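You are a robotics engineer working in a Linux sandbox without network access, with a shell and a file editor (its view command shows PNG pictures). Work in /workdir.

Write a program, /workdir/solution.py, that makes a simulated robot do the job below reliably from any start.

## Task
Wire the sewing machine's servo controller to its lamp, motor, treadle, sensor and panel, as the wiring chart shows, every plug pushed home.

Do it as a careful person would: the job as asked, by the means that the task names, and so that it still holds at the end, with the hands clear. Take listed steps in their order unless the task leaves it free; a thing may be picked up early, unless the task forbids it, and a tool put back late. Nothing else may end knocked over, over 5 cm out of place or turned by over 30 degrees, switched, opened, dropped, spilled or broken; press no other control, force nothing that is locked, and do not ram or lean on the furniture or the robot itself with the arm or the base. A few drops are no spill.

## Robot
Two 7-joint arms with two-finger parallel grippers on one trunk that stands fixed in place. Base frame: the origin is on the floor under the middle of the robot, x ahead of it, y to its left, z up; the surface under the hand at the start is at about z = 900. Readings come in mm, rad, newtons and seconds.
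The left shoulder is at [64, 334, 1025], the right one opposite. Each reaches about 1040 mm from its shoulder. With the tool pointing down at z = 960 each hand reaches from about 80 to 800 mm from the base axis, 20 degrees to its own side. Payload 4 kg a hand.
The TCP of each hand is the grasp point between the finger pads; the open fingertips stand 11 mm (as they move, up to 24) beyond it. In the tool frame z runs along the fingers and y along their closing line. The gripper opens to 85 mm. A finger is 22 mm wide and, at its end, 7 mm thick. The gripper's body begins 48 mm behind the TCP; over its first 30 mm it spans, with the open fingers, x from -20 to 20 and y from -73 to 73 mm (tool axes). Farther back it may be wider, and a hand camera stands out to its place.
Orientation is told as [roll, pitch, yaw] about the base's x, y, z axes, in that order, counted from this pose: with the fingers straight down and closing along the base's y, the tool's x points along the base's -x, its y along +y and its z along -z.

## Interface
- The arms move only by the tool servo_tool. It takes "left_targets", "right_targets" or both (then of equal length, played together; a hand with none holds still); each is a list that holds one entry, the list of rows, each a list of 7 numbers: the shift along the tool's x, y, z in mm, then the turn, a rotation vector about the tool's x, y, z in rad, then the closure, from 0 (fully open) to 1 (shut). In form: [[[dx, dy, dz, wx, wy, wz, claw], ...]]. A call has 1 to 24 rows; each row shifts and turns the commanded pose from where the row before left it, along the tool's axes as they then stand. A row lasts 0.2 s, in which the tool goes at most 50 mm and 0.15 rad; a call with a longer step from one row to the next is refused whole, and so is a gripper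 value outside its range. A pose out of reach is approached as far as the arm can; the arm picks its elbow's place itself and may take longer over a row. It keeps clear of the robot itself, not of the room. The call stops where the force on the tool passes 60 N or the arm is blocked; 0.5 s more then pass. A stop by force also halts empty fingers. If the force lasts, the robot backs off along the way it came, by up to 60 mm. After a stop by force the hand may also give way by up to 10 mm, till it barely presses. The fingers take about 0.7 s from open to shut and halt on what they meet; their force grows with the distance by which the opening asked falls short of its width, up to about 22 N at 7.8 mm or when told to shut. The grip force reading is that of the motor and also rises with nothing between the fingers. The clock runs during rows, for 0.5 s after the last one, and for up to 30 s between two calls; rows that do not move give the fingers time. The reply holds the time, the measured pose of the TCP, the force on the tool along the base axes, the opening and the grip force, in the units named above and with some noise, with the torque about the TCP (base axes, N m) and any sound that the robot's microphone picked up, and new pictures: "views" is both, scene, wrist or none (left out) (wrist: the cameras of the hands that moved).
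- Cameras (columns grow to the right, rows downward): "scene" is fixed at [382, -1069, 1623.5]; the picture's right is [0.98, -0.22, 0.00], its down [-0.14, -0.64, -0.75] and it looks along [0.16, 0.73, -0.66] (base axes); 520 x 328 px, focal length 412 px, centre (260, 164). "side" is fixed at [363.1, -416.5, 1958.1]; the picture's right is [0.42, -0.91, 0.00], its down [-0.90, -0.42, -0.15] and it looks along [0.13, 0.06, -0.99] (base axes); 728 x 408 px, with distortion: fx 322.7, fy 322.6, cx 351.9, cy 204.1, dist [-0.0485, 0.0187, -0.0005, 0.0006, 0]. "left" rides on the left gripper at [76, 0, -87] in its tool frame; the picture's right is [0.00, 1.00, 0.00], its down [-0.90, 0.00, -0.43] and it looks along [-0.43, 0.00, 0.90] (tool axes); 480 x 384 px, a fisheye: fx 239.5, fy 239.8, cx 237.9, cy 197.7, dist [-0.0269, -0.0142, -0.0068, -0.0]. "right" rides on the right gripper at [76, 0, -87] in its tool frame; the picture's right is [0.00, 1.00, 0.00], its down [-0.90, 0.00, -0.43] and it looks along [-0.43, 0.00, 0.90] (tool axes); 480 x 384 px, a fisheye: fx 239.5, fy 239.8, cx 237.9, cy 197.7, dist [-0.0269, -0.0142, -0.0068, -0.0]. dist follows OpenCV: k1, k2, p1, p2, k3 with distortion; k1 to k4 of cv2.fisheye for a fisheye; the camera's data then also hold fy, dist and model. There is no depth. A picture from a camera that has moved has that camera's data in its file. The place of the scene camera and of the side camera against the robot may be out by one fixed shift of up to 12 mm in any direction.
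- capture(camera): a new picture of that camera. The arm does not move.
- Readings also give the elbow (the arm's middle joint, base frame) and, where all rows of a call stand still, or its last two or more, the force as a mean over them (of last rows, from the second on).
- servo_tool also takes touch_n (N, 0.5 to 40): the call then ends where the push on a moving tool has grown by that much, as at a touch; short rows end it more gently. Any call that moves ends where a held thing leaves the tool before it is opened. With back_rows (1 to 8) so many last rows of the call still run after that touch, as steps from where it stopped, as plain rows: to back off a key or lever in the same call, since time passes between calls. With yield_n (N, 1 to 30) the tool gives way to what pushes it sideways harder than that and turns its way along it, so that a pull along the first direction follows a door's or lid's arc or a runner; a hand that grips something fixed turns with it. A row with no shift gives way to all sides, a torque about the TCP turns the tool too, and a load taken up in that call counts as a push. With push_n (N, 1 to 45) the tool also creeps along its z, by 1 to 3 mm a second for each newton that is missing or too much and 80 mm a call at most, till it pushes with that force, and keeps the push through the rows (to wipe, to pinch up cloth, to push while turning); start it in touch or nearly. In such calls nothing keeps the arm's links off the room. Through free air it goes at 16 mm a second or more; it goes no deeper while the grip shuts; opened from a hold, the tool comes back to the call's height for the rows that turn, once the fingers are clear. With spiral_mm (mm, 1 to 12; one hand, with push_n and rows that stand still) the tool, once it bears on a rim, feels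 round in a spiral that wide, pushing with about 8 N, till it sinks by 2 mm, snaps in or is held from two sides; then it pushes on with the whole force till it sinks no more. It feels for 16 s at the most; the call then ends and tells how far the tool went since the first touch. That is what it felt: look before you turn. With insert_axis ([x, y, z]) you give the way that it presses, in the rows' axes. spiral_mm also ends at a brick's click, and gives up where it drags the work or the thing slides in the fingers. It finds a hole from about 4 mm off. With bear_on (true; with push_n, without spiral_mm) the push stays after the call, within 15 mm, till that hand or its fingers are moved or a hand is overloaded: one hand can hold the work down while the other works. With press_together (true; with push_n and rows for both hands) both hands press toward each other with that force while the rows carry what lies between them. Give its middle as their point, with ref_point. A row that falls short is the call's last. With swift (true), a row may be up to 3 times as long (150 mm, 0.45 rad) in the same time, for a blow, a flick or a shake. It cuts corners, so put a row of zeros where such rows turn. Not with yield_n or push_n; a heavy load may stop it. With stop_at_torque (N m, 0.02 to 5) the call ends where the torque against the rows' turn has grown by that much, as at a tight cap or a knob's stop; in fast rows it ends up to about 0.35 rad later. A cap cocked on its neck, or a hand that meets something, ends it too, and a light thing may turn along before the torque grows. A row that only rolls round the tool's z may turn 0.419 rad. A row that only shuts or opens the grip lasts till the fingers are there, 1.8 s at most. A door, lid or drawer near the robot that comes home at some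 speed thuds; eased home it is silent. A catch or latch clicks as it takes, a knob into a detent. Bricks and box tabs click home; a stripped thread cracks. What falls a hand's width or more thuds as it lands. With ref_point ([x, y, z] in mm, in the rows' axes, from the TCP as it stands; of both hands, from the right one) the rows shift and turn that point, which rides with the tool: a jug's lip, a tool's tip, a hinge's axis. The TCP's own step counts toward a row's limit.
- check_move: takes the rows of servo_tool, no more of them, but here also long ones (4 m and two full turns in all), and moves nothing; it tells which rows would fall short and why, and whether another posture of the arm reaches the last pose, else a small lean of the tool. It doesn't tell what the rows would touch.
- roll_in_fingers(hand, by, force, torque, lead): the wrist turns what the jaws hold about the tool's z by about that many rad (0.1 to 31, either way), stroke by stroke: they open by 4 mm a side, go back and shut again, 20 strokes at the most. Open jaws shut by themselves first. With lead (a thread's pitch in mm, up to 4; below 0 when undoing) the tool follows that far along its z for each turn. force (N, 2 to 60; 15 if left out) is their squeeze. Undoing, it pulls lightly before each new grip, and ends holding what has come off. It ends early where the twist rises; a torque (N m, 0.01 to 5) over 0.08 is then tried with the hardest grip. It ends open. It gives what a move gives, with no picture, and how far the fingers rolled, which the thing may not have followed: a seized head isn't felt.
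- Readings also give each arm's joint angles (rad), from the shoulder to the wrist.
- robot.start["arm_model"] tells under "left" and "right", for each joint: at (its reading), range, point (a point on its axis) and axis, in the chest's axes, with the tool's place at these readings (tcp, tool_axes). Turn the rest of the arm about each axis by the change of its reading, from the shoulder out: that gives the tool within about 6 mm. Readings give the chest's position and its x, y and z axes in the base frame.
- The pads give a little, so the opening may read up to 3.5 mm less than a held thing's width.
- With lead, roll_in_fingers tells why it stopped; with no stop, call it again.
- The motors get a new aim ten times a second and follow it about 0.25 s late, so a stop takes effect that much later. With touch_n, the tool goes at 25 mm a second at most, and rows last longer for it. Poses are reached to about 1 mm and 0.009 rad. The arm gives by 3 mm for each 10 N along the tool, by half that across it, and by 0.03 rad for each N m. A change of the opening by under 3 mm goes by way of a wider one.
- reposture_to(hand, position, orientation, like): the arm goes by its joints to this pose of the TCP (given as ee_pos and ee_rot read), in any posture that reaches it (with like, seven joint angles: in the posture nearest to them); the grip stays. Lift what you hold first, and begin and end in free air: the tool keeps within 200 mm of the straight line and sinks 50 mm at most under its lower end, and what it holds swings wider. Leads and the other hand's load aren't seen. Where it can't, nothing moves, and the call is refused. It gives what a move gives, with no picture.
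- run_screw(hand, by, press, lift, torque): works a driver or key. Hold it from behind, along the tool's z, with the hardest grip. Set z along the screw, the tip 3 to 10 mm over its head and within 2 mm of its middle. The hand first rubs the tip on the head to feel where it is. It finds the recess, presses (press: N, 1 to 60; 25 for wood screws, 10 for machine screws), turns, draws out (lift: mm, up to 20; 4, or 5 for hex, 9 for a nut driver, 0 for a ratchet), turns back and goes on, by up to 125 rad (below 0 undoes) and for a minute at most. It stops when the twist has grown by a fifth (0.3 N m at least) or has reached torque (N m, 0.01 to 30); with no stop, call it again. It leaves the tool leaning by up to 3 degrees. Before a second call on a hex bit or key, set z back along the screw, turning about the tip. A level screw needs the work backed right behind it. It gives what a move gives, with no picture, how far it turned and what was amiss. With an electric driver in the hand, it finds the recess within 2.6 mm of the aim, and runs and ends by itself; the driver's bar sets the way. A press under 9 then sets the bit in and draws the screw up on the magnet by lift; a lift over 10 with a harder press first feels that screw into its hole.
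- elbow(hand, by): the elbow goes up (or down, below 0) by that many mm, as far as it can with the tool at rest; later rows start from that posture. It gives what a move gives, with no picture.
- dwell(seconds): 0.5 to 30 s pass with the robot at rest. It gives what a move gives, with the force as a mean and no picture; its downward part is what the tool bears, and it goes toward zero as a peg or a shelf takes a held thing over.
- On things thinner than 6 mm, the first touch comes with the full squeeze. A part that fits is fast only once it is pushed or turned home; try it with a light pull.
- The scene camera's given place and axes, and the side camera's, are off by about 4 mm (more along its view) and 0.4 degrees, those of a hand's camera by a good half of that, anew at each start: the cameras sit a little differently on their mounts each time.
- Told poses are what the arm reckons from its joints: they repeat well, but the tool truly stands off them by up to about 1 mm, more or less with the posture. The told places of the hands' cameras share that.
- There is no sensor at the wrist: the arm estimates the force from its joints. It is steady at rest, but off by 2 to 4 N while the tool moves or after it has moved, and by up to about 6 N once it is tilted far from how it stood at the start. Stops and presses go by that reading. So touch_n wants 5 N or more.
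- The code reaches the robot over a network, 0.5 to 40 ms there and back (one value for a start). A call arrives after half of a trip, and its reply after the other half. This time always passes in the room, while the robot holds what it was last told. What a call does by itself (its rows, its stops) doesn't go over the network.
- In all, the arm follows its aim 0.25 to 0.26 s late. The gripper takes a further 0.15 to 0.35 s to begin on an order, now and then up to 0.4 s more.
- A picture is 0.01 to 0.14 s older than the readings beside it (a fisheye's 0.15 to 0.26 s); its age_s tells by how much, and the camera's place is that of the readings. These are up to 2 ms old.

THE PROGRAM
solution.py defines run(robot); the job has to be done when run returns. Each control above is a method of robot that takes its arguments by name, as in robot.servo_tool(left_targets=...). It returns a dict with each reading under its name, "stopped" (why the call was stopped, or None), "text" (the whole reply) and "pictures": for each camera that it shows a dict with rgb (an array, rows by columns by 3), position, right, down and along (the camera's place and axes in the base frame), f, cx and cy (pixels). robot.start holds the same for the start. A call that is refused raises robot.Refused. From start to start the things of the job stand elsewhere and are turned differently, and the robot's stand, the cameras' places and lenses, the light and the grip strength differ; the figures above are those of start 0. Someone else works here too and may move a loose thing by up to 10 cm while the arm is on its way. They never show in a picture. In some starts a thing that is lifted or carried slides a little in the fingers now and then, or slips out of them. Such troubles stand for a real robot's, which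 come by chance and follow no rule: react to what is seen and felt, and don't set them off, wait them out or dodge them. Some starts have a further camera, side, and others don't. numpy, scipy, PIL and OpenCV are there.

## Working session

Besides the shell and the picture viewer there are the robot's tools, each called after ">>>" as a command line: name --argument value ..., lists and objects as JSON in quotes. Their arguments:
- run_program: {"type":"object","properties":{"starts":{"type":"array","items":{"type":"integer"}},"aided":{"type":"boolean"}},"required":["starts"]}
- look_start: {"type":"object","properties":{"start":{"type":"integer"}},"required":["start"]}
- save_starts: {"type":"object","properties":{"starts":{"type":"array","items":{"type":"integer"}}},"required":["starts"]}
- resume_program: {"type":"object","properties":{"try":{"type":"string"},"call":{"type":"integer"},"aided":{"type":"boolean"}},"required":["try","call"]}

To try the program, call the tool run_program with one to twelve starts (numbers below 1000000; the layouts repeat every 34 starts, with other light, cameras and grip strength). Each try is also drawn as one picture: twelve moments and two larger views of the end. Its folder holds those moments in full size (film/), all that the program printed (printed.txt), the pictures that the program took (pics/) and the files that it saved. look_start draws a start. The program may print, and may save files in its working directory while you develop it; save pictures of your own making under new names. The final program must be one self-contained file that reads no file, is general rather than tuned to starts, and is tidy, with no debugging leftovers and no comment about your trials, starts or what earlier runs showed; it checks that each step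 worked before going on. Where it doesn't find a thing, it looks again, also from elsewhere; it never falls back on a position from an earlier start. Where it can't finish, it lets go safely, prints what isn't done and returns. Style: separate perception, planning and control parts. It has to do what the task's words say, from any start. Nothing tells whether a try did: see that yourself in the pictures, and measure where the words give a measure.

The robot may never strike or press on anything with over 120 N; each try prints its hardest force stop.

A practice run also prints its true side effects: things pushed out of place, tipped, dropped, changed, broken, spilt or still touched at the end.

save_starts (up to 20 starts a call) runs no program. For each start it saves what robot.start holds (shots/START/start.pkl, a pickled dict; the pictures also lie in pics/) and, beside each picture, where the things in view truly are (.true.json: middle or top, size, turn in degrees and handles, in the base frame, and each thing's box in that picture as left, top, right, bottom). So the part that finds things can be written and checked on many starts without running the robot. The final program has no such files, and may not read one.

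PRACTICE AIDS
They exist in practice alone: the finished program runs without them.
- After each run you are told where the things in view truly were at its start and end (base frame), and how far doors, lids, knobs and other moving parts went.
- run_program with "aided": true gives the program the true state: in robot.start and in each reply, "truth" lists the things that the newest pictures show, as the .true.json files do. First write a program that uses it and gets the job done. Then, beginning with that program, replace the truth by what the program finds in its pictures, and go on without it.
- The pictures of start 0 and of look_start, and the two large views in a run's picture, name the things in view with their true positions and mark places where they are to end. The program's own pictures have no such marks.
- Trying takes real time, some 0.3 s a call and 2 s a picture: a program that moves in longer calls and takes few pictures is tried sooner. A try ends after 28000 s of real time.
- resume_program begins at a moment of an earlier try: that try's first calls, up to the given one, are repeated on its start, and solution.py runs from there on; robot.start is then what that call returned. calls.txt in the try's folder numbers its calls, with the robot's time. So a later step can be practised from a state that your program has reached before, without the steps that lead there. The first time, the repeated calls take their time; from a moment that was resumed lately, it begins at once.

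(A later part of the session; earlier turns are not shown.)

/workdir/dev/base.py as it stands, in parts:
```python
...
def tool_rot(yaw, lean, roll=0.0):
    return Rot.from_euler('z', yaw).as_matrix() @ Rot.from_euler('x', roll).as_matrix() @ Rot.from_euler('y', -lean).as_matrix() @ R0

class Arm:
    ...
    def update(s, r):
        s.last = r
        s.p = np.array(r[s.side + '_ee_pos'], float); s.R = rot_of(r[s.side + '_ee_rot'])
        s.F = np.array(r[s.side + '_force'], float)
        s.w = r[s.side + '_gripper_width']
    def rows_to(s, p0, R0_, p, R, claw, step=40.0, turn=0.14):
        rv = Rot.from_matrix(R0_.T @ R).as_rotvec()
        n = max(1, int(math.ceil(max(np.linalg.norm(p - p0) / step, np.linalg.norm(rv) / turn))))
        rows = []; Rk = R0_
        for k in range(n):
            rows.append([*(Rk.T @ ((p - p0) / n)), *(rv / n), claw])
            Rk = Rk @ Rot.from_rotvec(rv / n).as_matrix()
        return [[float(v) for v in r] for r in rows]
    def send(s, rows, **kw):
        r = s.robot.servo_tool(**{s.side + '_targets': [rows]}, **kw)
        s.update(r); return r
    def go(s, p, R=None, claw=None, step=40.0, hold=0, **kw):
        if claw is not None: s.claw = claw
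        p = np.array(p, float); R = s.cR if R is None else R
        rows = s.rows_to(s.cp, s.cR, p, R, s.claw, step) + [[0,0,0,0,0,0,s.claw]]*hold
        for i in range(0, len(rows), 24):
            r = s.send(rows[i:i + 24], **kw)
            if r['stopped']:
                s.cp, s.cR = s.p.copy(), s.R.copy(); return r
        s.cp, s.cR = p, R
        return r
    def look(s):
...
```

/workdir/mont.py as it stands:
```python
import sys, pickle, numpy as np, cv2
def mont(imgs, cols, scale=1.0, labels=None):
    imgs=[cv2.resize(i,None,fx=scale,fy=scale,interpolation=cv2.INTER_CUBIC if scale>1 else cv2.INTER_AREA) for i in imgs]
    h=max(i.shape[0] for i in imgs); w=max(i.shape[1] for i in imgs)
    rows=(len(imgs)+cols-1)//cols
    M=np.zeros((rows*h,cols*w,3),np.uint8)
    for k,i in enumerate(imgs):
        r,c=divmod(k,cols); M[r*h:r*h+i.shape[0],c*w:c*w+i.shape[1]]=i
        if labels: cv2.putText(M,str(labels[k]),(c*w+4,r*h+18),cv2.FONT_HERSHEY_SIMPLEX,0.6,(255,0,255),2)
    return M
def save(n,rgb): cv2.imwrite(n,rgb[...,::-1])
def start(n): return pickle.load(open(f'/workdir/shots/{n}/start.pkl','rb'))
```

>>> run_program --starts '[0,4,20,21]' --aided true

```text
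start 0: the program ran to its end; ended at 34 s after 31 calls; force stops 0; side effects: none; picture: runs/008_start0/film.png
truly, at the start (base frame, mm): yellow lead middle [444.0, -254.0, 903.0]; yellow plug middle [555.0, -199.0, 908.0], turned -78.0 degrees; yellow plug middle [568.0, -257.0, 908.0], turned -78.0 degrees; red lead middle [357.0, -71.0, 903.0]; red plug middle [479.0, -98.0, 908.0], turned -116.0 degrees; red plug middle [452.0, -151.0, 908.0], turned -116.0 degrees; green lead middle [387.0, -442.0, 904.0]; green plug middle [520.0, -447.0, 908.0], turned -107.0 degrees; green plug middle [489.0, -504.0, 908.0], turned -99.0 degrees; orange lead middle [366.0, -624.0, 903.0]; orange plug middle [476.0, -560.0, 908.0], turned -73.0 degrees; orange plug middle [493.0, -617.0, 908.0], turned -73.0 degrees; blue lead middle [389.0, -401.0, 904.0]; blue plug middle [491.0, -337.0, 908.0], turned -72.0 degrees; blue plug middle [516.0, -388.0, 908.0], turned -74.0 degrees; cone of thread middle [100.0, -720.0, 908.0], turned -90.0 degrees
truly, at the end (base frame, mm): yellow lead middle [444.0, -254.0, 903.0]; yellow plug middle [555.0, -199.0, 908.0], turned -78.0 degrees; yellow plug middle [568.0, -257.0, 908.0], turned -78.0 degrees; red lead middle [357.0, -71.0, 903.0]; red plug middle [479.0, -98.0, 908.0], turned -116.0 degrees; red plug middle [452.0, -151.0, 908.0], turned -116.0 degrees; green lead middle [387.0, -442.0, 904.0]; green plug middle [520.0, -447.0, 908.0], turned -107.0 degrees; green plug middle [489.0, -504.0, 908.0], turned -99.0 degrees; orange lead middle [366.0, -624.0, 903.0]; orange plug middle [476.0, -560.0, 908.0], turned -73.0 degrees; orange plug middle [493.0, -617.0, 908.0], turned -73.0 degrees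; blue lead middle [389.0, -401.0, 904.0]; blue plug middle [491.0, -337.0, 908.0], turned -72.0 degrees; blue plug middle [516.0, -388.0, 908.0], turned -74.0 degrees; cone of thread middle [140.0, -800.0, 908.0], turned -90.0 degrees
first [-0.3  0.6  0.6] [-0.002, -0.346, 0.002] [-0.918, -0.185, -0.744, 1.691, -0.187, 1.248, -2.95] None [ 1.2 -0.1 -1. ]
chart [ 0.  -0.3  0.3] [0.004, -1.132, -0.005] [-0.414, -0.496, -0.23, 2.321, -0.984, 0.283, -2.189] None [ 5.2  0.6 -1.7]
a [ 0.1 -0.9 -0.1] [0.001, -0.354, -0.002] [-0.93, 0.031, -0.812, 1.726, -0.024, 1.042, -3.012] None [1.2 0.4 0.3]
b [  -0.6 -203.5    0.2] [0.0, -0.356, -0.002] [-0.897, 0.024, -0.829, 1.731, -0.009, 1.04, -3.067] None [ 1.  -1.4 -0.3]
c [   0.3 -203.6    1.6] [0.002, -0.361, -0.006] [0.321, 0.302, 0.372, 1.731, -0.166, 0.771, -3.033] None [2.  0.3 0.1]
d [  -0.1 -203.7    0.8] [0.004, -0.359, -0.006] [0.098, 0.316, 0.372, 1.716, -0.278, 0.796, -2.747] None [ 1.4 -0.3 -0.5]
d2 [   0.  -203.6    1.8] [0.012, -0.356, -0.618] [0.922, 0.682, 1.494, 1.723, -0.731, 1.052, -3.058] None [ 0.7 -1.4  1.6]
e [  -0.3 -203.6    0.9] [0.0, -0.358, -0.003] [0.269, 0.539, 1.084, 1.623, -0.808, 1.075, -2.122] None [-0.1  0.3  0.5]
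f [   0.  -203.6    0.5] [0.0, -0.358, -0.005] [-0.035, 0.634, 1.005, 1.443, -0.871, 1.196, -1.984] None [ 0.8 -0.4 -0.8]
f2 [  -1.2 -204.2    0.2] [-0.002, -0.362, 0.609] [-0.421, 0.775, 0.798, 1.08, -0.885, 1.531, -1.401] None [-0.5  0.6  0.4]
f3 [  -0.4 -203.4    0.9] [0.005, -0.712, -0.007] [-0.154, 0.419, 0.857, 1.813, -1.196, 0.929, -1.531] None [ 2.  -0.9 -1.3]
f4 [  -0.8 -203.4    0.8] [0.0, -0.016, -0.005] [-0.119, 0.81, 1.019, 0.932, -0.682, 1.669, -2.269] None [ 1.  -1.3  2.1]
g [  -1.1 -204.3    0.1] [0.003, -0.358, -0.005] [-0.483, 0.853, 0.894, 0.963, -0.962, 1.426, -1.941] None [0.8 0.2 0. ]
h [  -1.2 -203.4    0.4] [0.003, -0.358, -0.005] [-0.824, 1.093, 0.812, 0.309, -1.038, 1.642, -2.145] None [1.  0.7 0.7]
i [  -1.9 -203.6   -1.3] [0.003, -0.358, -0.005] [-0.611, 0.695, 0.922, 0.929, -0.888, 1.623, -1.869] None [0.5 0.9 0.4]

start 4: the program ran to its end; ended at 32 s after 31 calls; force stops 0; side effects: none; picture: runs/008_start4/film.png
truly, at the start (base frame, mm): yellow lead middle [364.0, -237.0, 903.0]; yellow plug middle [467.0, -166.0, 908.0], turned -70.0 degrees; yellow plug middle [488.0, -223.0, 908.0], turned -70.0 degrees; red lead middle [325.0, -18.0, 903.0]; red plug middle [446.0, -50.0, 908.0], turned -119.0 degrees; red plug middle [417.0, -102.0, 908.0], turned -119.0 degrees; green lead middle [361.0, -477.0, 903.0]; green plug middle [468.0, -410.0, 908.0], turned -72.0 degrees; green plug middle [487.0, -467.0, 908.0], turned -72.0 degrees; orange lead middle [358.0, -610.0, 903.0]; orange plug middle [483.0, -591.0, 908.0], turned -95.0 degrees; orange plug middle [478.0, -651.0, 908.0], turned -95.0 degrees; blue lead middle [284.0, -290.0, 904.0]; blue plug middle [408.0, -275.0, 908.0], turned -97.0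 degrees; blue plug middle [400.0, -335.0, 908.0], turned -97.0 degrees
truly, at the end (base frame, mm): yellow lead middle [364.0, -237.0, 903.0]; yellow plug middle [467.0, -166.0, 908.0], turned -70.0 degrees; yellow plug middle [488.0, -223.0, 908.0], turned -70.0 degrees; red lead middle [325.0, -18.0, 903.0]; red plug middle [446.0, -50.0, 908.0], turned -119.0 degrees; red plug middle [417.0, -102.0, 908.0], turned -119.0 degrees; green lead middle [361.0, -477.0, 903.0]; green plug middle [468.0, -410.0, 908.0], turned -72.0 degrees; green plug middle [487.0, -467.0, 908.0], turned -72.0 degrees; orange lead middle [358.0, -610.0, 903.0]; orange plug middle [483.0, -591.0, 908.0], turned -95.0 degrees; orange plug middle [478.0, -651.0, 908.0], turned -95.0 degrees; blue lead middle [284.0, -290.0, 904.0]; blue plug middle [408.0, -275.0, 908.0], turned -97.0 degrees; blue plug middle [400.0, -335.0, 908.0], turned -97.0 degrees
first [0.4 0.1 0.2] [0.0, -0.347, -0.003] [-0.532, -0.148, -0.461, 1.702, -0.091, 1.227, -3.065] None [-0.8 -0.7  1.2]
chart [ 0.6 -0.1  0.3] [0.011, -1.131, -0.007] [-0.262, -0.48, -0.155, 2.321, -0.747, 0.216, -2.423] None [-0.1 -2.1  0.2]
a [ 0.5 -0.4  0.8] [0.005, -0.347, -0.003] [-0.719, -0.232, -0.504, 1.908, -0.208, 1.105, -2.875] None [ 0.3 -2.1 -1.2]
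b [ 0.5  0.4 -0.2] [0.005, -0.347, -0.003] [-1.25, -0.621, -1.183, 1.719, -0.604, 1.321, -3.06] None [ 2.3 -1.8  1. ]
c [0.1 0.  0.5] [0.005, -0.349, -0.003] [-1.66, -0.852, -1.48, 1.679, -0.935, 1.23, -2.899] None [-1.2 -2.8  0.2]
d [-0.5  0.1  0.7] [0.003, -0.349, -0.002] [-1.738, -0.756, -1.445, 1.824, -0.911, 1.157, -2.67] None [ 1.5 -1.7  0.2]
d2 [ 0.  -2.4  0.2] [0.002, -0.347, -0.578] [-1.984, -1.466, -0.716, 1.679, -1.342, 2.051, -3.058] None [-0.2 -0.3  2.1]
e [ 4.7 -1.5  0.2] [0.0, -0.347, 0.035] [-2.033, -0.885, -1.236, 1.909, -1.108, 1.405, -2.155] None [ 0.  -1.7 -0.1]
f [ 8.2 -1.5  0.6] [0.002, -0.347, 0.033] [-2.304, -0.782, -1.337, 1.899, -1.084, 1.365, -1.934] None [-0.2 -0.5 -1.9]
f2 [10.1 -2.1  0.4] [0.0, -0.349, 0.646] [-2.731, -0.634, -1.669, 1.759, -0.984, 1.464, -1.246] None [ 0.3 -1.6 -1.1]
f3 [ 7.9 -2.6 -0.1] [0.005, -0.697, 0.03] [-2.093, -0.635, -1.152, 2.248, -1.351, 1.141, -1.583] None [ 0.8 -3.  -0.6]
f4 [ 8.  -1.9  0. ] [0.0, 0.002, 0.032] [-2.498, -0.845, -1.463, 1.478, -0.848, 1.714, -2.18] None [-1.3  0.3  1.6]
g [13.1 -1.4  0.5] [0.002, -0.349, 0.031] [-2.848, -0.735, -1.581, 1.723, -1.091, 1.403, -1.686] None [-0.2 -0.1 -1.5]
h [16.  32.   0.5] [0.002, -0.347, 0.031] [-3.063, -0.892, -1.503, 1.592, -1.239, 1.613, -1.574] None [ 1.  -0.7  0.2]
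i [12.8 29.1 -0.2] [0.002, -0.349, 0.032] [-2.716, -0.632, -1.173, 1.721, -0.93, 1.679, -1.59] None [-0.1 -1.   0.5]

start 20: the program ran to its end; ended at 33 s after 31 calls; force stops 0; side effects: none; picture: runs/008_start20/film.png
truly, at the start (base frame, mm): yellow lead middle [358.0, -114.0, 903.0]; yellow plug middle [480.0, -89.0, 908.0], turned -93.0 degrees; yellow plug middle [477.0, -149.0, 908.0], turned -93.0 degrees; red lead middle [344.0, -18.0, 903.0]; red plug middle [433.0, 68.0, 908.0], turned -60.0 degrees; red plug middle [463.0, 16.0, 908.0], turned -60.0 degrees; green lead middle [274.0, -348.0, 903.0]; green plug middle [403.0, -338.0, 908.0], turned -94.0 degrees; green plug middle [388.0, -395.0, 908.0], turned -99.0 degrees; orange lead middle [270.0, -454.0, 903.0]; orange plug middle [394.0, -461.0, 908.0], turned -108.0 degrees; orange plug middle [382.0, -517.0, 908.0], turned -113.0 degrees; blue lead middle [350.0, -295.0, 903.0]; blue plug middle [459.0, -254.0, 908.0], turned -72.0 degrees; blue plug middle [478.0, -311.0, 908.0], turned -72.0 degrees
truly, at the end (base frame, mm): yellow lead middle [358.0, -114.0, 903.0]; yellow plug middle [480.0, -89.0, 908.0], turned -93.0 degrees; yellow plug middle [477.0, -149.0, 908.0], turned -93.0 degrees; red lead middle [344.0, -18.0, 903.0]; red plug middle [433.0, 68.0, 908.0], turned -60.0 degrees; red plug middle [463.0, 16.0, 908.0], turned -60.0 degrees; green lead middle [274.0, -348.0, 903.0]; green plug middle [403.0, -338.0, 908.0], turned -94.0 degrees; green plug middle [388.0, -395.0, 908.0], turned -99.0 degrees; orange lead middle [270.0, -454.0, 903.0]; orange plug middle [394.0, -461.0, 908.0], turned -108.0 degrees; orange plug middle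 [382.0, -517.0, 908.0], turned -113.0 degrees; blue lead middle [350.0, -295.0, 903.0]; blue plug middle [459.0, -254.0, 908.0], turned -72.0 degrees; blue plug middle [478.0, -311.0, 908.0], turned -72.0 degrees
first [ 0.3 -0.2 -0.3] [0.0, -0.345, -0.004] [-0.541, -0.148, -0.468, 1.7, -0.093, 1.229, -3.063] None [2.7 1.7 0.8]
chart [0.  0.4 0.5] [0.005, -1.133, -0.005] [-0.272, -0.483, -0.169, 2.323, -0.747, 0.213, -2.428] None [ 0.8  1.6 -0.3]
a [ 0.   0.1 -0.2] [0.0, -0.349, -0.002] [-1.009, -0.379, -0.815, 1.908, -0.365, 1.164, -2.873] None [0.9 1.  0. ]
b [-0.3  0.2 -0.4] [0.0, -0.349, -0.002] [-1.438, -1.007, -0.937, 1.616, -0.981, 1.728, -2.894] None [ 0.8 -0.3  0.2]
c [-0.2  0.1 -0.5] [0.0, -0.349, -0.002] [-1.655, -1.154, -1.197, 1.562, -1.206, 1.573, -2.925] None [0.7 2.5 0. ]
d [-0.1  0.  -0.2] [0.0, -0.349, -0.003] [-1.712, -1.087, -1.169, 1.751, -1.168, 1.522, -2.663] None [-0.3  1.1  0.7]
d2 [  2.2 -11.2   0.2] [0.002, -0.351, -0.419] [-1.894, -1.468, -0.728, 1.632, -1.393, 2.047, -3.06] None [ 0.2  1.9 -0.2]
e [28.7 -6.6  0.2] [0.0, -0.353, 0.192] [-1.979, -0.948, -1.239, 1.848, -1.18, 1.478, -2.124] None [-0.9  1.3 -0.8]
f [47.3 -5.  -0.3] [0.0, -0.353, 0.192] [-2.243, -0.862, -1.339, 1.829, -1.162, 1.449, -1.913] None [-1.9  3.2 -0.7]
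f2 [58.6 -5.5 -0.1] [-0.003, -0.349, 0.805] [-2.627, -0.733, -1.637, 1.677, -1.07, 1.557, -1.236] None [1.2 2.4 0.8]
f3 [47.6 -8.7 -0.2] [-0.004, -0.696, 0.195] [-2.08, -0.73, -1.206, 2.182, -1.414, 1.26, -1.569] None [0.6 2.  0.6]
f4 [47.4 -4.9 -0.4] [-0.002, -0.003, 0.19] [-2.417, -0.892, -1.468, 1.391, -0.909, 1.758, -2.182] None [-0.3  1.4 -0.4]
g [77.7 -2.  -0.5] [0.002, -0.351, 0.19] [-2.747, -0.806, -1.583, 1.637, -1.155, 1.464, -1.709] None [-0.3  5.   0.3]
h [96.1 11.3 -0.6] [0.019, -0.349, 0.211] [-3.049, -0.855, -1.707, 1.422, -1.194, 1.559, -1.646] None [-10.4  20.9   1.6]
i [ 83.8 -21.   -1.1] [0.002, -0.35, 0.189] [-2.752, -0.6, -1.4, 1.592, -0.942, 1.63, -1.642] None [-1.2  3.4 -0.7]

start 21: the program ran to its end; ended at 31 s after 31 calls; force stops 0; side effects: none; picture: runs/008_start21/film.png
truly, at the start (base frame, mm): yellow lead middle [476.0, -217.0, 910.0]; yellow plug middle [553.0, -120.0, 908.0], turned -55.0 degrees; yellow plug middle [588.0, -169.0, 908.0], turned -55.0 degrees; red lead middle [472.0, -4.0, 903.0]; red plug middle [592.0, 27.0, 908.0], turned -90.0 degrees; red plug middle [592.0, -33.0, 908.0], turned -90.0 degrees; green lead middle [376.0, -339.0, 903.0]; green plug middle [501.0, -358.0, 908.0], turned -113.0 degrees; green plug middle [478.0, -414.0, 908.0], turned -113.0 degrees; orange lead middle [428.0, -536.0, 903.0]; orange plug middle [555.0, -542.0, 908.0], turned -107.0 degrees; orange plug middle [537.0, -600.0, 908.0], turned -107.0 degrees; blue lead middle [390.0, -182.0, 903.0]; blue plug middle [514.0, -201.0, 908.0], turned -112.0 degrees; blue plug middle [491.0, -256.0, 908.0], turned -112.0 degrees; cone of thread middle [100.0, -620.0, 908.0], turned -90.0 degrees
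truly, at the end (base frame, mm): yellow lead middle [476.0, -217.0, 910.0]; yellow plug middle [553.0, -120.0, 908.0], turned -55.0 degrees; yellow plug middle [588.0, -169.0, 908.0], turned -55.0 degrees; red lead middle [472.0, -4.0, 903.0]; red plug middle [592.0, 27.0, 908.0], turned -90.0 degrees; red plug middle [592.0, -33.0, 908.0], turned -90.0 degrees; green lead middle [376.0, -339.0, 903.0]; green plug middle [501.0, -358.0, 908.0], turned -113.0 degrees; green plug middle [478.0, -414.0, 908.0], turned -113.0 degrees; orange lead middle [428.0, -536.0, 903.0]; orange plug middle [555.0, -542.0, 908.0], turned -107.0 degrees; orange plug middle [537.0, -600.0, 908.0], turned -107.0 degrees; blue lead middle [390.0, -182.0, 903.0]; blue plug middle [514.0, -201.0, 908.0], turned -112.0 degrees; blue plug middle [491.0, -256.0, 908.0], turned -112.0 degrees
first [ 0.   0.3 -0.2] [0.001, -0.351, 0.004] [-0.482, -0.148, -0.415, 1.707, -0.089, 1.222, -3.063] None [ 0.1 -1.6  0.5]
chart [0.  0.4 0.1] [-0.002, -1.133, 0.002] [-0.25, -0.482, -0.157, 2.325, -0.695, 0.202, -2.475] None [ 3.2 -1.7  1.2]
a [ 0.1 -0.3  0.1] [-0.002, -0.351, 0.0] [-1.901, -0.188, -1.775, 1.679, -0.243, 1.08, -2.974] None [ 1.9 -0.1 -1.1]
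b [-0.4  0.7 -0.5] [-0.002, -0.351, 0.002] [-1.669, -0.785, -1.372, 1.421, -0.84, 1.468, -3.012] None [ 0.7 -1.3  0.1]
c [-0.8  0.2  0. ] [-0.002, -0.351, 0.002] [-1.925, -1.014, -1.539, 1.288, -1.082, 1.396, -3.011] None [1.9 0.3 0.1]
d [-0.9  0.6  0.2] [-0.002, -0.351, 0.002] [-1.981, -0.948, -1.524, 1.47, -1.075, 1.339, -2.777] None [0.5 0.4 0.7]
d2 [  4.1 -13.6  -0.4] [0.0, -0.347, -0.32] [-2.072, -1.367, -0.939, 1.381, -1.492, 1.876, -3.061] None [ 1.  -1.4  1.4]
e [43.7 -5.1  0.1] [-0.002, -0.346, 0.292] [-2.335, -1.114, -1.299, 1.456, -1.429, 1.688, -2.131] None [ 1.6 -1.2 -0.9]
f [73.  -0.7 -0.1] [-0.002, -0.346, 0.292] [-2.573, -1.1, -1.361, 1.363, -1.459, 1.709, -2.011] None [ 1.3 -1.1  0.4]
f2 [90.  -0.8  0.1] [-0.002, -0.346, 0.902] [-2.889, -1.035, -1.607, 1.114, -1.417, 1.836, -1.417] None [ 1.2  0.1 -0.7]
f3 [73.4 -6.5 -0.1] [-0.003, -0.7, 0.293] [-2.457, -0.962, -1.407, 1.792, -1.641, 1.497, -1.663] None [ 2.  -0.4 -0.2]
f4 [72.4 -0.9 -0.3] [-0.002, 0.003, 0.288] [-2.786, -1.047, -1.566, 0.763, -1.19, 1.944, -2.372] None [0.4 0.3 0.2]
g [117.1  11.9   0.2] [0.014, -0.348, 0.3] [-2.991, -1.033, -1.653, 1.045, -1.395, 1.655, -1.962] None [-7.2 12.1  3. ]
h [118.5 112.2  -1.9] [0.061, -0.335, 0.309] [-3.039, -1.122, -1.499, 0.979, -1.573, 1.81, -1.97] None [-10.1  27.6   0.1]
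i [107.1  50.   -0.8] [0.0, -0.349, 0.293] [-2.812, -0.817, -1.466, 1.272, -1.204, 1.768, -1.843] None [ 0.3 -0.6  0.7]
```

```bash
cd /workdir; head -5 runs/006_start0/printed.txt; cat > dev/kin.py <<'E'
import numpy as np
from scipy.spatial.transform import Rotation as Rot
from scipy.optimize import least_squares
class Kin:
    def __init__(s, start, side):
        m = start['arm_model'][side]
        s.q0 = np.array(m['at']); s.pt = np.array(m['point']) + start['chest position']; s.ax = np.array(m['axis']); s.lim = np.array(m['range'])
        s.tcp = np.array(m['tcp']) + start['chest position']; s.R = np.array(m['tool_axes']).T
    def fk(s, q):
        R = np.eye(3); t = np.zeros(3); pts = []; axs = []
        for i in range(7):
            pts.append(R @ s.pt[i] + t); axs.append(R @ s.ax[i])
            Ri = Rot.from_rotvec(s.ax[i] * (q[i] - s.q0[i])).as_matrix()
            t = t + R @ (s.pt[i] - Ri @ s.pt[i]); R = R @ Ri
        return R @ s.tcp + t, R @ s.R, np.array(pts), np.array(axs)
    def swing(s, pts):
        S, E, W = pts[1], pts[3], pts[5]
        n = (W - S) / np.linalg.norm(W - S); up = np.array([0, 0, 1.]) - n * n[2]; up /= np.linalg.norm(up)
        return np.arctan2((E - S) @ np.cross(n, up), (E - S) @ up)
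    def ik(s, p, R, sw, q):
        def f(q):
            a, b, pts, _ = s.fk(q)
            return np.r_[a - p, 300 * Rot.from_matrix(b @ R.T).as_rotvec(), 100 * (s.swing(pts) - sw)]
        r = least_squares(f, q); return r.x, r.cost
E
python3 -c "
from mont import *
from dev.kin import *
from dev.base import tool_rot
np.set_printoptions(precision=2,suppress=True,linewidth=200)
K=Kin(start(0),'right')
print(K.fk([0.049, 0.548, 1.059, 1.686, -1.061, 1.044, -1.768])[0], K.swing(K.fk(K.q0)[2]))
for sw in (0.45,-0.45):
  for p,yaw in [((420,-320,1150),0),((380,60,928),-35),((380,60,928),35),((590,80,928),-35),((590,80,928),35),((400,-330,928),35),((400,-330,928),-35),((370,-650,928),-35),((370,-650,928),35),((600,-630,928),35),((640,-710,965),0),((640,30,965),0),((520,-300,965),0)]:
    q,c=K.ik(np.array(p),tool_rot(np.radians(yaw),np.radians(20)),sw,np.array([-np.sign(sw),0.5,-np.sign(sw),1.6,0,1.2,-3]))
    print(sw,p,yaw,q,round(c,1),K.fk(q)[2][3].round())
"
```

```text
pre [-13.82   0.    -0.03] F [1.74 0.12 0.15] [0.004, -0.349, -0.002] None
pre [-13.92   0.     0.07] F [1.54 0.31 0.72] [0.004, -0.349, -0.002] None
pre [-13.82   0.    -0.03] F [ 1.25 -0.76 -0.05] [-0.005, -0.347, 0.002] None
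pre [-14.02   0.    -0.03] F [ 1.12 -0.31 -0.49] [0.002, -0.357, -0.002] None
-10 [-10.12   0.2   -0.03] F [1.05 0.92 1.26] [0.003, -0.349, -0.002] None
[ 569.35 -590.32 1000.13] -0.09885432276184093
0.45 (420, -320, 1150) 0 [-1.73  0.3  -2.11  1.69  0.4   1.29 -3.55] 0.0 [  27. -446. 1428.]
0.45 (380, 60, 928) -35 [-2.52 -0.69 -3.86  1.52  0.8   1.3  -5.31] 0.0 [ 264. -162. 1353.]
0.45 (380, 60, 928) 35 [ 0.36  0.54 -0.86  1.84  0.85  0.78 -4.19] 0.0 [ 261. -263. 1389.]
0.45 (590, 80, 928) -35 [ 0.65  0.98 -0.5   0.81  0.77  1.45 -4.8 ] 0.0 [ 341. -125. 1261.]
0.45 (590, 80, 928) 35 [ 0.37  0.79 -0.6   1.25  0.59  0.91 -3.57] 0.0 [ 340. -229. 1322.]
0.45 (400, -330, 928) 35 [-1.33  0.38 -1.35  2.24  0.31  0.54 -2.73] 0.0 [  86. -477. 1418.]
0.45 (400, -330, 928) -35 [-0.86  0.38 -1.35  2.24  0.94  0.87 -4.86] 0.0 [ 150. -449. 1418.]
0.45 (370, -650, 928) -35 [-1.63  0.46 -1.03  2.02  0.66  0.6  -3.54] 0.0 [  42. -511. 1404.]
0.45 (370, -650, 928) 35 [-1.56  0.59 -0.79  1.72  0.07  0.95 -1.7 ] 0.0 [  56. -561. 1377.]
0.45 (600, -630, 928) 35 [-0.95  0.82 -0.58  1.18  0.1   1.09 -2.01] 0.0 [ 233. -583. 1313.]
0.45 (640, -710, 965) 0 [-0.9   0.86 -0.55  0.97  0.24  1.1  -2.64] 0.0 [ 251. -581. 1303.]
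0.45 (640, 30, 965) 0 [ 0.41  0.83 -0.56  1.03  0.71  1.17 -4.12] 0.0 [ 345. -215. 1312.]
0.45 (520, -300, 965) 0 [-0.72  0.43 -1.08  1.92  0.7   0.77 -3.85] 0.0 [ 183. -449. 1409.]
-0.45 (420, -320, 1150) 0 [ 2.03  0.29  2.39  1.74 -0.33  1.29 -2.75] 0.0 [  19. -212. 1427.]
-0.45 (380, 60, 928) -35 [ 1.52  0.67  0.73  1.52 -0.09  1.08 -4.62] 0.0 [  80.  -67. 1353.]
-0.45 (380, 60, 928) 35 [ 1.61  0.51  0.95  1.88 -0.57  0.66 -2.93] 0.0 [  59. -122. 1390.]
-0.45 (590, 80, 928) -35 [ 1.01  0.96  0.56  0.84 -0.12  1.32 -4.42] 0.0 [ 250.  -40. 1263.]
-0.45 (590, 80, 928) 35 [ 1.    0.77  0.65  1.28 -0.58  0.9  -2.81] 0.0 [ 226.  -85. 1324.]
-0.45 (400, -330, 928) 35 [ 1.    0.34  1.56  2.3  -0.89  0.9  -1.4 ] 0.0 [ 149. -213. 1419.]
-0.45 (400, -330, 928) -35 [ 1.47  0.34  1.56  2.3  -0.29  0.55 -3.49] 0.0 [  86. -186. 1419.]
-0.45 (370, -650, 928) -35 [-0.01  0.42  1.14  2.07 -0.86  0.73 -2.08] 0.0 [ 238. -341. 1406.]
-0.45 (370, -650, 928) 35 [ 2.58 -0.57  3.94  1.72 -0.77  1.26 -0.88] 0.0 [ 263. -440. 1377.]
-0.45 (600, -630, 928) 35 [-0.37  0.8   0.63  1.21 -0.82  1.29 -1.44] 0.0 [ 342. -445. 1315.]
-0.45 (640, -710, 965) 0 [-0.43  0.83  0.6   1.   -0.73  1.22 -2.14] 0.0 [ 343. -465. 1305.]
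-0.45 (640, 30, 965) 0 [ 0.92  0.8   0.62  1.07 -0.29  1.07 -3.57] 0.0 [ 250.  -91. 1314.]
-0.45 (520, -300, 965) 0 [ 0.98  0.39  1.2   1.97 -0.62  0.75 -2.6 ] 0.0 [ 161. -196. 1411.]
```

```bash
cd /workdir; python3 - <<'E'
s=open('dev/base.py').read()
s=s.replace("""        rows = s.rows_to(s.cp, s.cR, p, R, s.claw, step) + [[0,0,0,0,0,0,s.claw]]*hold
        for i in range(0, len(rows), 24):
            r = s.send(rows[i:i + 24], **kw)
            if r['stopped']:
                s.cp, s.cR = s.p.copy(), s.R.copy(); return r
        s.cp, s.cR = p, R
        return r""","""        rows = s.rows_to(s.p, s.R, p, R, s.claw, step) + [[0,0,0,0,0,0,s.claw]]*hold
        s.cp, s.cR = p, R
        for i in range(0, len(rows), 24):
            r = s.send(rows[i:i + 24], **kw)
            if r['stopped']: break
        return r""")
open('dev/base2.py','w').write(s)
E
cat dev/base2.py > solution.py; cat >> solution.py <<'E'

def run(robot):
    np.set_printoptions(precision=2, suppress=True)
    a = Arm(robot, 'right'); l = Arm(robot, 'left')
    out = []
    l.go([360, 330, 1230], tool_rot(0.5, 0))
    def rep(name):
        print(name, a.last['clock'], a.p - a.cp, Rot.from_matrix(a.R @ a.cR.T).as_rotvec() * 57.3, np.array(a.last['right_joint angles']), a.last['right_elbow'], a.last['stopped'], a.F)
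    def shot(name):
        r = robot.capture(camera='right')
        out.append((name, r['pictures']['right'], a.p.copy(), a.R.copy(), r.get('truth')))
        rep(name)
    rad = math.radians
    like = [-1.73, 0.3, -2.11, 1.69, 0.4 - math.pi, -1.29, -3.55 + math.pi]
    try:
        r = robot.reposture_to(hand='right', position=[420, -320, 1180], orientation=[0, -rad(20), 0], like=like)
        a.update(r); rep('direct')
    except robot.Refused as e:
        print('refused', e)
        a.go([450, -320, 1180], tool_rot(0, rad(65)), hold=2); shot('chart')
        try:
            r = robot.reposture_to(hand='right', position=[450, -320, 1180], orientation=[0, -rad(65), 0], like=[-2.2, 0.5, -2.6, 2.3, 1.0 - math.pi, -0.4, -1.0])
            a.update(r); rep('flip')
        except robot.Refused as e:
            print('refused', e); return
    a.go([420, -320, 1150], tool_rot(0, rad(20)), hold=2); shot('first')
    X, Y = ROW[int(round(robot.start['left_ee_pos'][1]))]
    for name, d, u, z, yaw, lean in [('a', 170, 0, 1100, 0, 20), ('b', 170, 220, 1100, 0, 20), ('c', 70, 260, 1000, 0, 20), ('d', 70, 170, 1000, 0, 20),
            ('d2', 80, 200, 1000, -35, 20), ('e', 70, 60, 1000, 0, 20), ('f', 70, -40, 1000, 0, 20), ('f2', 80, -100, 1000, 35, 20), ('f3', 90, -40, 1020, 0, 40),
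            ('f4', 70, -40, 1030, 0, 0), ('g', 70, -200, 1000, 0, 20), ('h', 70, -300, 1000, 0, 20), ('i', 170, -220, 1100, 0, 20),
            ('j', 200, -300, 1000, 40, 20), ('k', 200, 330, 1000, -40, 20)]:
        a.go([X - d, Y + u, z], tool_rot(rad(yaw), rad(lean)), hold=2); shot(name)
    pickle.dump(out, open('survey.pkl', 'wb'))
ROW = {-52: (645, -369), -36: (560, -335), -8: (550, -270), -16: (660, -285)}
E
```

```text
(no output)
```

>>> run_program --starts '[0,20]' --aided true

```text
start 0: the program ran to its end; ended at 47 s after 34 calls; force stops 0; side effects: none; picture: runs/009_start0/film.png
truly, at the start (base frame, mm): yellow lead middle [444.0, -254.0, 903.0]; yellow plug middle [555.0, -199.0, 908.0], turned -78.0 degrees; yellow plug middle [568.0, -257.0, 908.0], turned -78.0 degrees; red lead middle [357.0, -71.0, 903.0]; red plug middle [479.0, -98.0, 908.0], turned -116.0 degrees; red plug middle [452.0, -151.0, 908.0], turned -116.0 degrees; green lead middle [387.0, -442.0, 904.0]; green plug middle [520.0, -447.0, 908.0], turned -107.0 degrees; green plug middle [489.0, -504.0, 908.0], turned -99.0 degrees; orange lead middle [366.0, -624.0, 903.0]; orange plug middle [476.0, -560.0, 908.0], turned -73.0 degrees; orange plug middle [493.0, -617.0, 908.0], turned -73.0 degrees; blue lead middle [389.0, -401.0, 904.0]; blue plug middle [491.0, -337.0, 908.0], turned -72.0 degrees; blue plug middle [516.0, -388.0, 908.0], turned -74.0 degrees; cone of thread middle [100.0, -720.0, 908.0], turned -90.0 degrees
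truly, at the end (base frame, mm): yellow lead middle [444.0, -254.0, 903.0]; yellow plug middle [555.0, -199.0, 908.0], turned -78.0 degrees; yellow plug middle [568.0, -257.0, 908.0], turned -78.0 degrees; red lead middle [357.0, -71.0, 903.0]; red plug middle [479.0, -98.0, 908.0], turned -116.0 degrees; red plug middle [452.0, -151.0, 908.0], turned -116.0 degrees; green lead middle [387.0, -442.0, 904.0]; green plug middle [520.0, -447.0, 908.0], turned -107.0 degrees; green plug middle [489.0, -504.0, 908.0], turned -99.0 degrees; orange lead middle [366.0, -624.0, 903.0]; orange plug middle [476.0, -560.0, 908.0], turned -73.0 degrees; orange plug middle [493.0, -617.0, 908.0], turned -73.0 degrees; blue lead middle [389.0, -401.0, 904.0]; blue plug middle [491.0, -337.0, 908.0], turned -72.0 degrees; blue plug middle [516.0, -388.0, 908.0], turned -74.0 degrees; blue team shorts middle [463.0, 291.0, 765.0], its own corners (two of the hem, then the upper outer ends) [[467.0, 274.0, 745.0], [459.0, 349.0, 745.0], [456.0, 311.0, 754.0], [505.0, 359.0, 745.0]], the middle of its top edge [481.0, 416.0, 749.0], 34% lying open
direct 14.9 [118.4 131.7  24.2] [ -0.22 -20.23   0.24] [-1.64  0.33 -2.11  1.6  -2.7  -1.4  -0.45] [36.1, -461.0, 1424.1] None [ 0.6 -0.4  0. ]
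first 16.1 [0.4 0.3 0.1] [-0.11 -0.11  0.13] [-1.65  0.34 -2.09  1.7  -2.69 -1.31 -0.47] [34.9, -463.1, 1424.0] None [ 1.6 -1.5 -0.7]
a 17.6 [-0.9  0.6 -1. ] [ 0.   0.4 -0.4] [-1.38  0.36 -1.66  1.71 -2.66 -1.15 -0.36] [74.9, -471.9, 1421.1] None [1.5 0.1 0.1]
b 19.8 [-0.2 -0.3  1.6] [ 0.27 -0.11 -0.02] [-0.42  0.3  -1.25  1.6  -2.58 -1.22 -0.91] [166.0, -387.9, 1427.9] None [0.6 0.3 0.3]
c 21.6 [-0.3  0.2 -0.6] [ 0.   -0.05  0.4 ] [-0.09  0.62 -0.99  1.51 -2.3  -1.11 -1.06] [298.3, -360.9, 1371.0] None [ 1.  -0.5 -0.4]
d 23.2 [-0.2 -0.4  0.3] [-0.   -0.11 -0.11] [-0.37  0.56 -1.07  1.63 -2.34 -1.03 -0.92] [262.2, -417.0, 1384.0] None [1.4 0.9 0. ]
d2 25.1 [-0.4  0.5  0.7] [-0.31  0.22 -0.03] [ 0.    0.58 -0.81  1.47 -2.35 -1.26 -1.57] [284.9, -337.0, 1379.9] None [ 0.8 -1.6  0.8]
e 27.1 [ 0.2 -0.9 -1.2] [ 0.16 -0.28  0.06] [-0.71  0.56 -1.17  1.7  -2.37 -0.96 -0.69] [220.2, -479.9, 1384.1] None [0.6 1.  0.4]
f 28.7 [-0.9  0.9 -0.4] [ 0.11  0.12 -0.08] [-0.95  0.61 -1.22  1.67 -2.4  -0.98 -0.45] [189.9, -527.0, 1373.1] None [ 0.3 -0.5  1.1]
f2 30.7 [ 0.3 -0.8  0.5] [-0.17  0.24 -0.11] [-1.15  0.87 -1.45  1.5  -2.39 -1.2   0.34] [180.0, -624.0, 1301.0] None [0.8 1.5 0. ]
f3 32.9 [-0.3  0.4  0.2] [ 0.22 -0.22  0.01] [-1.28  0.38 -1.3   2.05 -2.29 -0.36 -0.58] [93.1, -477.1, 1417.9] None [ 3.3  0.3 -1.1]
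f4 35.1 [ 0.3 -0.5 -0.4] [0.   0.   0.17] [-0.65  0.73 -1.06  1.18 -2.52 -1.55 -0.29] [276.0, -503.9, 1341.0] None [ 0.6 -0.5  0.2]
g 37.1 [-0.9  0.3  0.5] [0.   0.18 0.  ] [-1.16  0.72 -1.17  1.47 -2.46 -1.04 -0.04] [159.9, -585.0, 1345.0] None [2.8 1.  0.6]
h 38.7 [0.3 0.1 0.3] [-0.05 -0.23  0.09] [-1.22  0.84 -1.16  1.25 -2.44 -1.15  0.17] [158.2, -624.0, 1309.9] None [ 0.9 -0.7 -0.2]
i 40.6 [ 0.5  1.4 -0.7] [-0.27  0.   -0.1 ] [-1.53  0.56 -1.42  1.47 -2.63 -1.23  0.14] [58.0, -548.0, 1385.0] None [ 1.4 -1.8 -0.3]
j 42.6 [-0.3  0.2 -0.2] [ 0.13  0.26 -0.08] [-1.54  0.97 -1.48  1.34 -2.45 -1.42  0.93] [58.1, -674.1, 1267.6] None [ 1.3  0.1 -1.3]
k 47.2 [ 0.9 -0.2 -0.2] [-0.12 -0.56 -0.01] [ 0.36  0.57 -0.84  1.49 -2.37 -1.41 -2.03] [273.0, -258.0, 1381.1] None [ 0.5 -0.9  0.9]

start 20: the program ran to its end; ended at 46 s after 34 calls; force stops 0; side effects: none; picture: runs/009_start20/film.png
truly, at the start (base frame, mm): yellow lead middle [358.0, -114.0, 903.0]; yellow plug middle [480.0, -89.0, 908.0], turned -93.0 degrees; yellow plug middle [477.0, -149.0, 908.0], turned -93.0 degrees; red lead middle [344.0, -18.0, 903.0]; red plug middle [433.0, 68.0, 908.0], turned -60.0 degrees; red plug middle [463.0, 16.0, 908.0], turned -60.0 degrees; green lead middle [274.0, -348.0, 903.0]; green plug middle [403.0, -338.0, 908.0], turned -94.0 degrees; green plug middle [388.0, -395.0, 908.0], turned -99.0 degrees; orange lead middle [270.0, -454.0, 903.0]; orange plug middle [394.0, -461.0, 908.0], turned -108.0 degrees; orange plug middle [382.0, -517.0, 908.0], turned -113.0 degrees; blue lead middle [350.0, -295.0, 903.0]; blue plug middle [459.0, -254.0, 908.0], turned -72.0 degrees; blue plug middle [478.0, -311.0, 908.0], turned -72.0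 degrees
truly, at the end (base frame, mm): yellow lead middle [358.0, -114.0, 903.0]; yellow plug middle [480.0, -89.0, 908.0], turned -93.0 degrees; yellow plug middle [477.0, -149.0, 908.0], turned -93.0 degrees; red lead middle [344.0, -18.0, 903.0]; red plug middle [433.0, 68.0, 908.0], turned -60.0 degrees; red plug middle [463.0, 16.0, 908.0], turned -60.0 degrees; green lead middle [274.0, -348.0, 903.0]; green plug middle [403.0, -338.0, 908.0], turned -94.0 degrees; green plug middle [388.0, -395.0, 908.0], turned -99.0 degrees; orange lead middle [270.0, -454.0, 903.0]; orange plug middle [394.0, -461.0, 908.0], turned -108.0 degrees; orange plug middle [382.0, -517.0, 908.0], turned -113.0 degrees; blue lead middle [350.0, -295.0, 903.0]; blue plug middle [459.0, -254.0, 908.0], turned -72.0 degrees; blue plug middle [478.0, -311.0, 908.0], turned -72.0 degrees; blue team shorts middle [363.0, 391.0, 765.0], its own corners (two of the hem, then the upper outer ends) [[367.0, 374.0, 745.0], [359.0, 449.0, 745.0], [356.0, 411.0, 754.0], [405.0, 459.0, 745.0]], the middle of its top edge [381.0, 516.0, 749.0], 34% lying open
direct 14.8 [  0.5 177.8  23.5] [  0.16 -20.     0.3 ] [-1.64  0.33 -2.1   1.6  -2.7  -1.4  -0.45] [37.0, -459.8, 1423.9] None [ 2.4  3.7 -0.4]
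first 15.9 [-0.2 -0.6  0.9] [ 0.    0.   -0.29] [-1.64  0.35 -2.09  1.69 -2.68 -1.31 -0.48] [36.0, -466.0, 1423.1] None [-0.2  1.   1.1]
a 17.4 [ 0.3  0.4 -0.5] [ 0.    0.   -0.17] [-1.71  0.33 -2.29  1.91 -2.67 -1.18 -0.69] [26.0, -459.0, 1423.9] None [-1.5  2.5  0.3]
b 19.6 [-1.   0.1 -0.4] [-0.11  0.    0.19] [-1.6  -0.15 -2.35  1.62 -3.   -1.16 -0.8 ] [45.9, -260.9, 1439.9] None [ 0.9  1.7 -1.5]
c 21.3 [ 0.4 -0.1  0.1] [-0.11  0.    0.19] [-2.14 -0.41 -2.76  1.58 -3.06 -0.91 -0.71] [136.0, -177.0, 1409.8] None [-1.3  2.3 -0.3]
d 22.8 [-0.7  0.1 -0.2] [ 0.05  0.   -0.21] [-2.22 -0.28 -2.69  1.77 -3.08 -0.81 -0.55] [119.0, -224.1, 1428.1] None [ 1.   2.  -0.7]
d2 24.8 [0.3 0.  1. ] [0.16 0.04 0.15] [-2.04 -0.45 -2.59  1.55 -3.03 -1.08 -1.26] [129.0, -158.1, 1402.8] None [ 0.9  1.1 -1.5]
e 26.8 [-1.1 -0.6 -0.1] [-0.11 -0.17 -0.27] [-2.61 -0.15 -2.87  1.93 -3.06 -0.73 -0.33] [106.1, -281.9, 1441.0] None [ 0.4  2.4 -0.8]
f 27.7 [-1.1 56.  -0.8] [-0.16 -0.11 -0.17] [-2.84 -0.12 -2.99  1.97 -3.08 -0.72 -0.2 ] [100.9, -298.1, 1443.2] None [0.1 1.8 0.5]
f2 28.4 [  6.9 113.5  -0.8] [ -0.55  -0.42 -34.26] [-2.85 -0.11 -2.99  1.97 -3.08 -0.72 -0.18] [99.0, -299.1, 1443.2] None [2.3 0.2 1.1]
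f3 30.0 [0.1 0.4 0. ] [0.   0.41 0.  ] [-2.75  0.12 -2.78  2.31 -2.94 -0.26 -0.2 ] [8.9, -332.3, 1443.1] None [ 0.1  4.3 -0.2]
f4 34.3 [-0.1 -0.3  0. ] [-0.17 -0.4  -0.23] [-0.74  0.63 -1.36  1.55 -2.52 -1.46 -0.65] [231.1, -501.0, 1369.1] None [ 0.1  2.7 -0.7]
g 36.3 [-0.1  0.   0.2] [0.11 0.18 0.15] [-1.41  0.67 -1.58  1.87 -2.31 -1.02 -0.41] [89.9, -584.0, 1359.1] None [1.2 0.2 0.2]
h 37.8 [ 0.4 -0.3 -0.5] [-0.05 -0.17 -0.13] [-1.51  0.79 -1.55  1.74 -2.28 -1.09 -0.18] [66.1, -624.0, 1326.0] None [1.  4.1 0.4]
i 39.7 [-0.5  0.5  0.6] [-0.11  0.12  0.08] [-1.9   0.63 -2.05  1.82 -2.51 -1.3  -0.21] [-31.7, -556.8, 1366.8] None [ 1.4  3.8 -1.4]
j 41.6 [ 0.4 -0.2 -0.1] [ 0.15 -0.02  0.15] [-1.78  1.1  -1.94  1.8  -2.3  -1.48  0.53] [-32.2, -692.2, 1219.1] None [ 0.6  3.3 -0.6]
k 45.7 [ 0.7 -0.7 -0.5] [-0.23 -0.1   0.03] [-1.73 -0.56 -2.62  1.38 -3.06 -1.3  -1.67] [78.9, -105.0, 1380.0] None [0.9 3.1 0.7]
```

```bash
cd /workdir; cat > dev/t_ik.py <<'E'
import re,sys
sys.path.insert(0,'/workdir')
from mont import *
from dev.kin import *
np.set_printoptions(precision=2,suppress=True,linewidth=200)
for n in (0,20):
    K=Kin(start(n),'right')
    Q=[]
    for ln in open(f'runs/009_start{n}/printed.txt'):
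        g=re.findall(r'\[([^\]]*)\]',ln); Q.append((ln.split()[0],np.array(g[2].split(),float)))
    for (n0,q0),(n1,q1) in zip(Q,Q[1:]):
        p0,R0,_,_=K.fk(q0); p1,R1,pts1,_=K.fk(q1); q=q0.copy()
        rv=Rot.from_matrix(R1@R0.T).as_rotvec()
        for t in np.linspace(0,1,61)[1:].tolist()+[1,1]:
            p,R,pts,ax=K.fk(q)
            J=np.r_[np.cross(ax,p-pts).T/1000,ax.T]
            e=np.r_[(p0+t*(p1-p0)-p)/1000,Rot.from_matrix(Rot.from_rotvec(rv*t).as_matrix()@R0@R.T).as_rotvec()]
            q=q+np.linalg.pinv(J)@e
        print(n1,'swing was %.2f got %.2f pinv %.2f'%(K.swing(K.fk(q0)[2]),K.swing(pts1),K.swing(K.fk(q)[2])),q1)
E
python3 dev/t_ik.py
```

```text
first swing was 0.53 got 0.52 pinv 0.52 [-1.65  0.34 -2.09  1.7  -2.69 -1.31 -0.47]
a swing was 0.52 got 0.54 pinv 0.54 [-1.38  0.36 -1.66  1.71 -2.66 -1.15 -0.36]
b swing was 0.54 got 0.40 pinv 0.41 [-0.42  0.3  -1.25  1.6  -2.58 -1.22 -0.91]
c swing was 0.40 got 0.59 pinv 0.60 [-0.09  0.62 -0.99  1.51 -2.3  -1.11 -1.06]
d swing was 0.59 got 0.58 pinv 0.57 [-0.37  0.56 -1.07  1.63 -2.34 -1.03 -0.92]
d2 swing was 0.58 got 0.47 pinv 0.48 [ 0.    0.58 -0.81  1.47 -2.35 -1.26 -1.57]
e swing was 0.47 got 0.61 pinv 0.58 [-0.71  0.56 -1.17  1.7  -2.37 -0.96 -0.69]
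f swing was 0.61 got 0.68 pinv 0.69 [-0.95  0.61 -1.22  1.67 -2.4  -0.98 -0.45]
f2 swing was 0.68 got 1.04 pinv 1.05 [-1.15  0.87 -1.45  1.5  -2.39 -1.2   0.34]
f3 swing was 1.04 got 0.45 pinv 0.43 [-1.28  0.38 -1.3   2.05 -2.29 -0.36 -0.58]
f4 swing was 0.45 got 0.75 pinv 0.80 [-0.65  0.73 -1.06  1.18 -2.52 -1.55 -0.29]
g swing was 0.75 got 0.77 pinv 0.78 [-1.16  0.72 -1.17  1.47 -2.46 -1.04 -0.04]
h swing was 0.77 got 0.87 pinv 0.86 [-1.22  0.84 -1.16  1.25 -2.44 -1.15  0.17]
i swing was 0.87 got 0.76 pinv 0.75 [-1.53  0.56 -1.42  1.47 -2.63 -1.23  0.14]
j swing was 0.76 got 1.16 pinv 1.16 [-1.54  0.97 -1.48  1.34 -2.45 -1.42  0.93]
k swing was 1.16 got 0.48 pinv 0.49 [ 0.36  0.57 -0.84  1.49 -2.37 -1.41 -2.03]
first swing was 0.53 got 0.54 pinv 0.53 [-1.64  0.35 -2.09  1.69 -2.68 -1.31 -0.48]
a swing was 0.54 got 0.42 pinv 0.42 [-1.71  0.33 -2.29  1.91 -2.67 -1.18 -0.69]
b swing was 0.42 got -0.19 pinv -0.18 [-1.6  -0.15 -2.35  1.62 -3.   -1.16 -0.8 ]
c swing was -0.19 got -0.20 pinv -0.37 [-2.14 -0.41 -2.76  1.58 -3.06 -0.91 -0.71]
d swing was -0.20 got -0.17 pinv -0.16 [-2.22 -0.28 -2.69  1.77 -3.08 -0.81 -0.55]
d2 swing was -0.17 got -0.29 pinv -0.31 [-2.04 -0.45 -2.59  1.55 -3.03 -1.08 -1.26]
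e swing was -0.29 got -0.08 pinv -0.13 [-2.61 -0.15 -2.87  1.93 -3.06 -0.73 -0.33]
f swing was -0.08 got -0.06 pinv -0.08 [-2.84 -0.12 -2.99  1.97 -3.08 -0.72 -0.2 ]
f2 swing was -0.06 got -0.06 pinv -0.06 [-2.85 -0.11 -2.99  1.97 -3.08 -0.72 -0.18]
f3 swing was -0.06 got 0.01 pinv -0.01 [-2.75  0.12 -2.78  2.31 -2.94 -0.26 -0.2 ]
f4 swing was 0.01 got 0.79 pinv -0.19 [-0.74  0.63 -1.36  1.55 -2.52 -1.46 -0.65]
g swing was 0.79 got 0.87 pinv 0.87 [-1.41  0.67 -1.58  1.87 -2.31 -1.02 -0.41]
h swing was 0.87 got 1.00 pinv 1.01 [-1.51  0.79 -1.55  1.74 -2.28 -1.09 -0.18]
i swing was 1.00 got 0.99 pinv 0.98 [-1.9   0.63 -2.05  1.82 -2.51 -1.3  -0.21]
j swing was 0.99 got 1.51 pinv 1.52 [-1.78  1.1  -1.94  1.8  -2.3  -1.48  0.53]
k swing was 1.51 got -0.32 pinv -0.37 [-1.73 -0.56 -2.62  1.38 -3.06 -1.3  -1.67]
```

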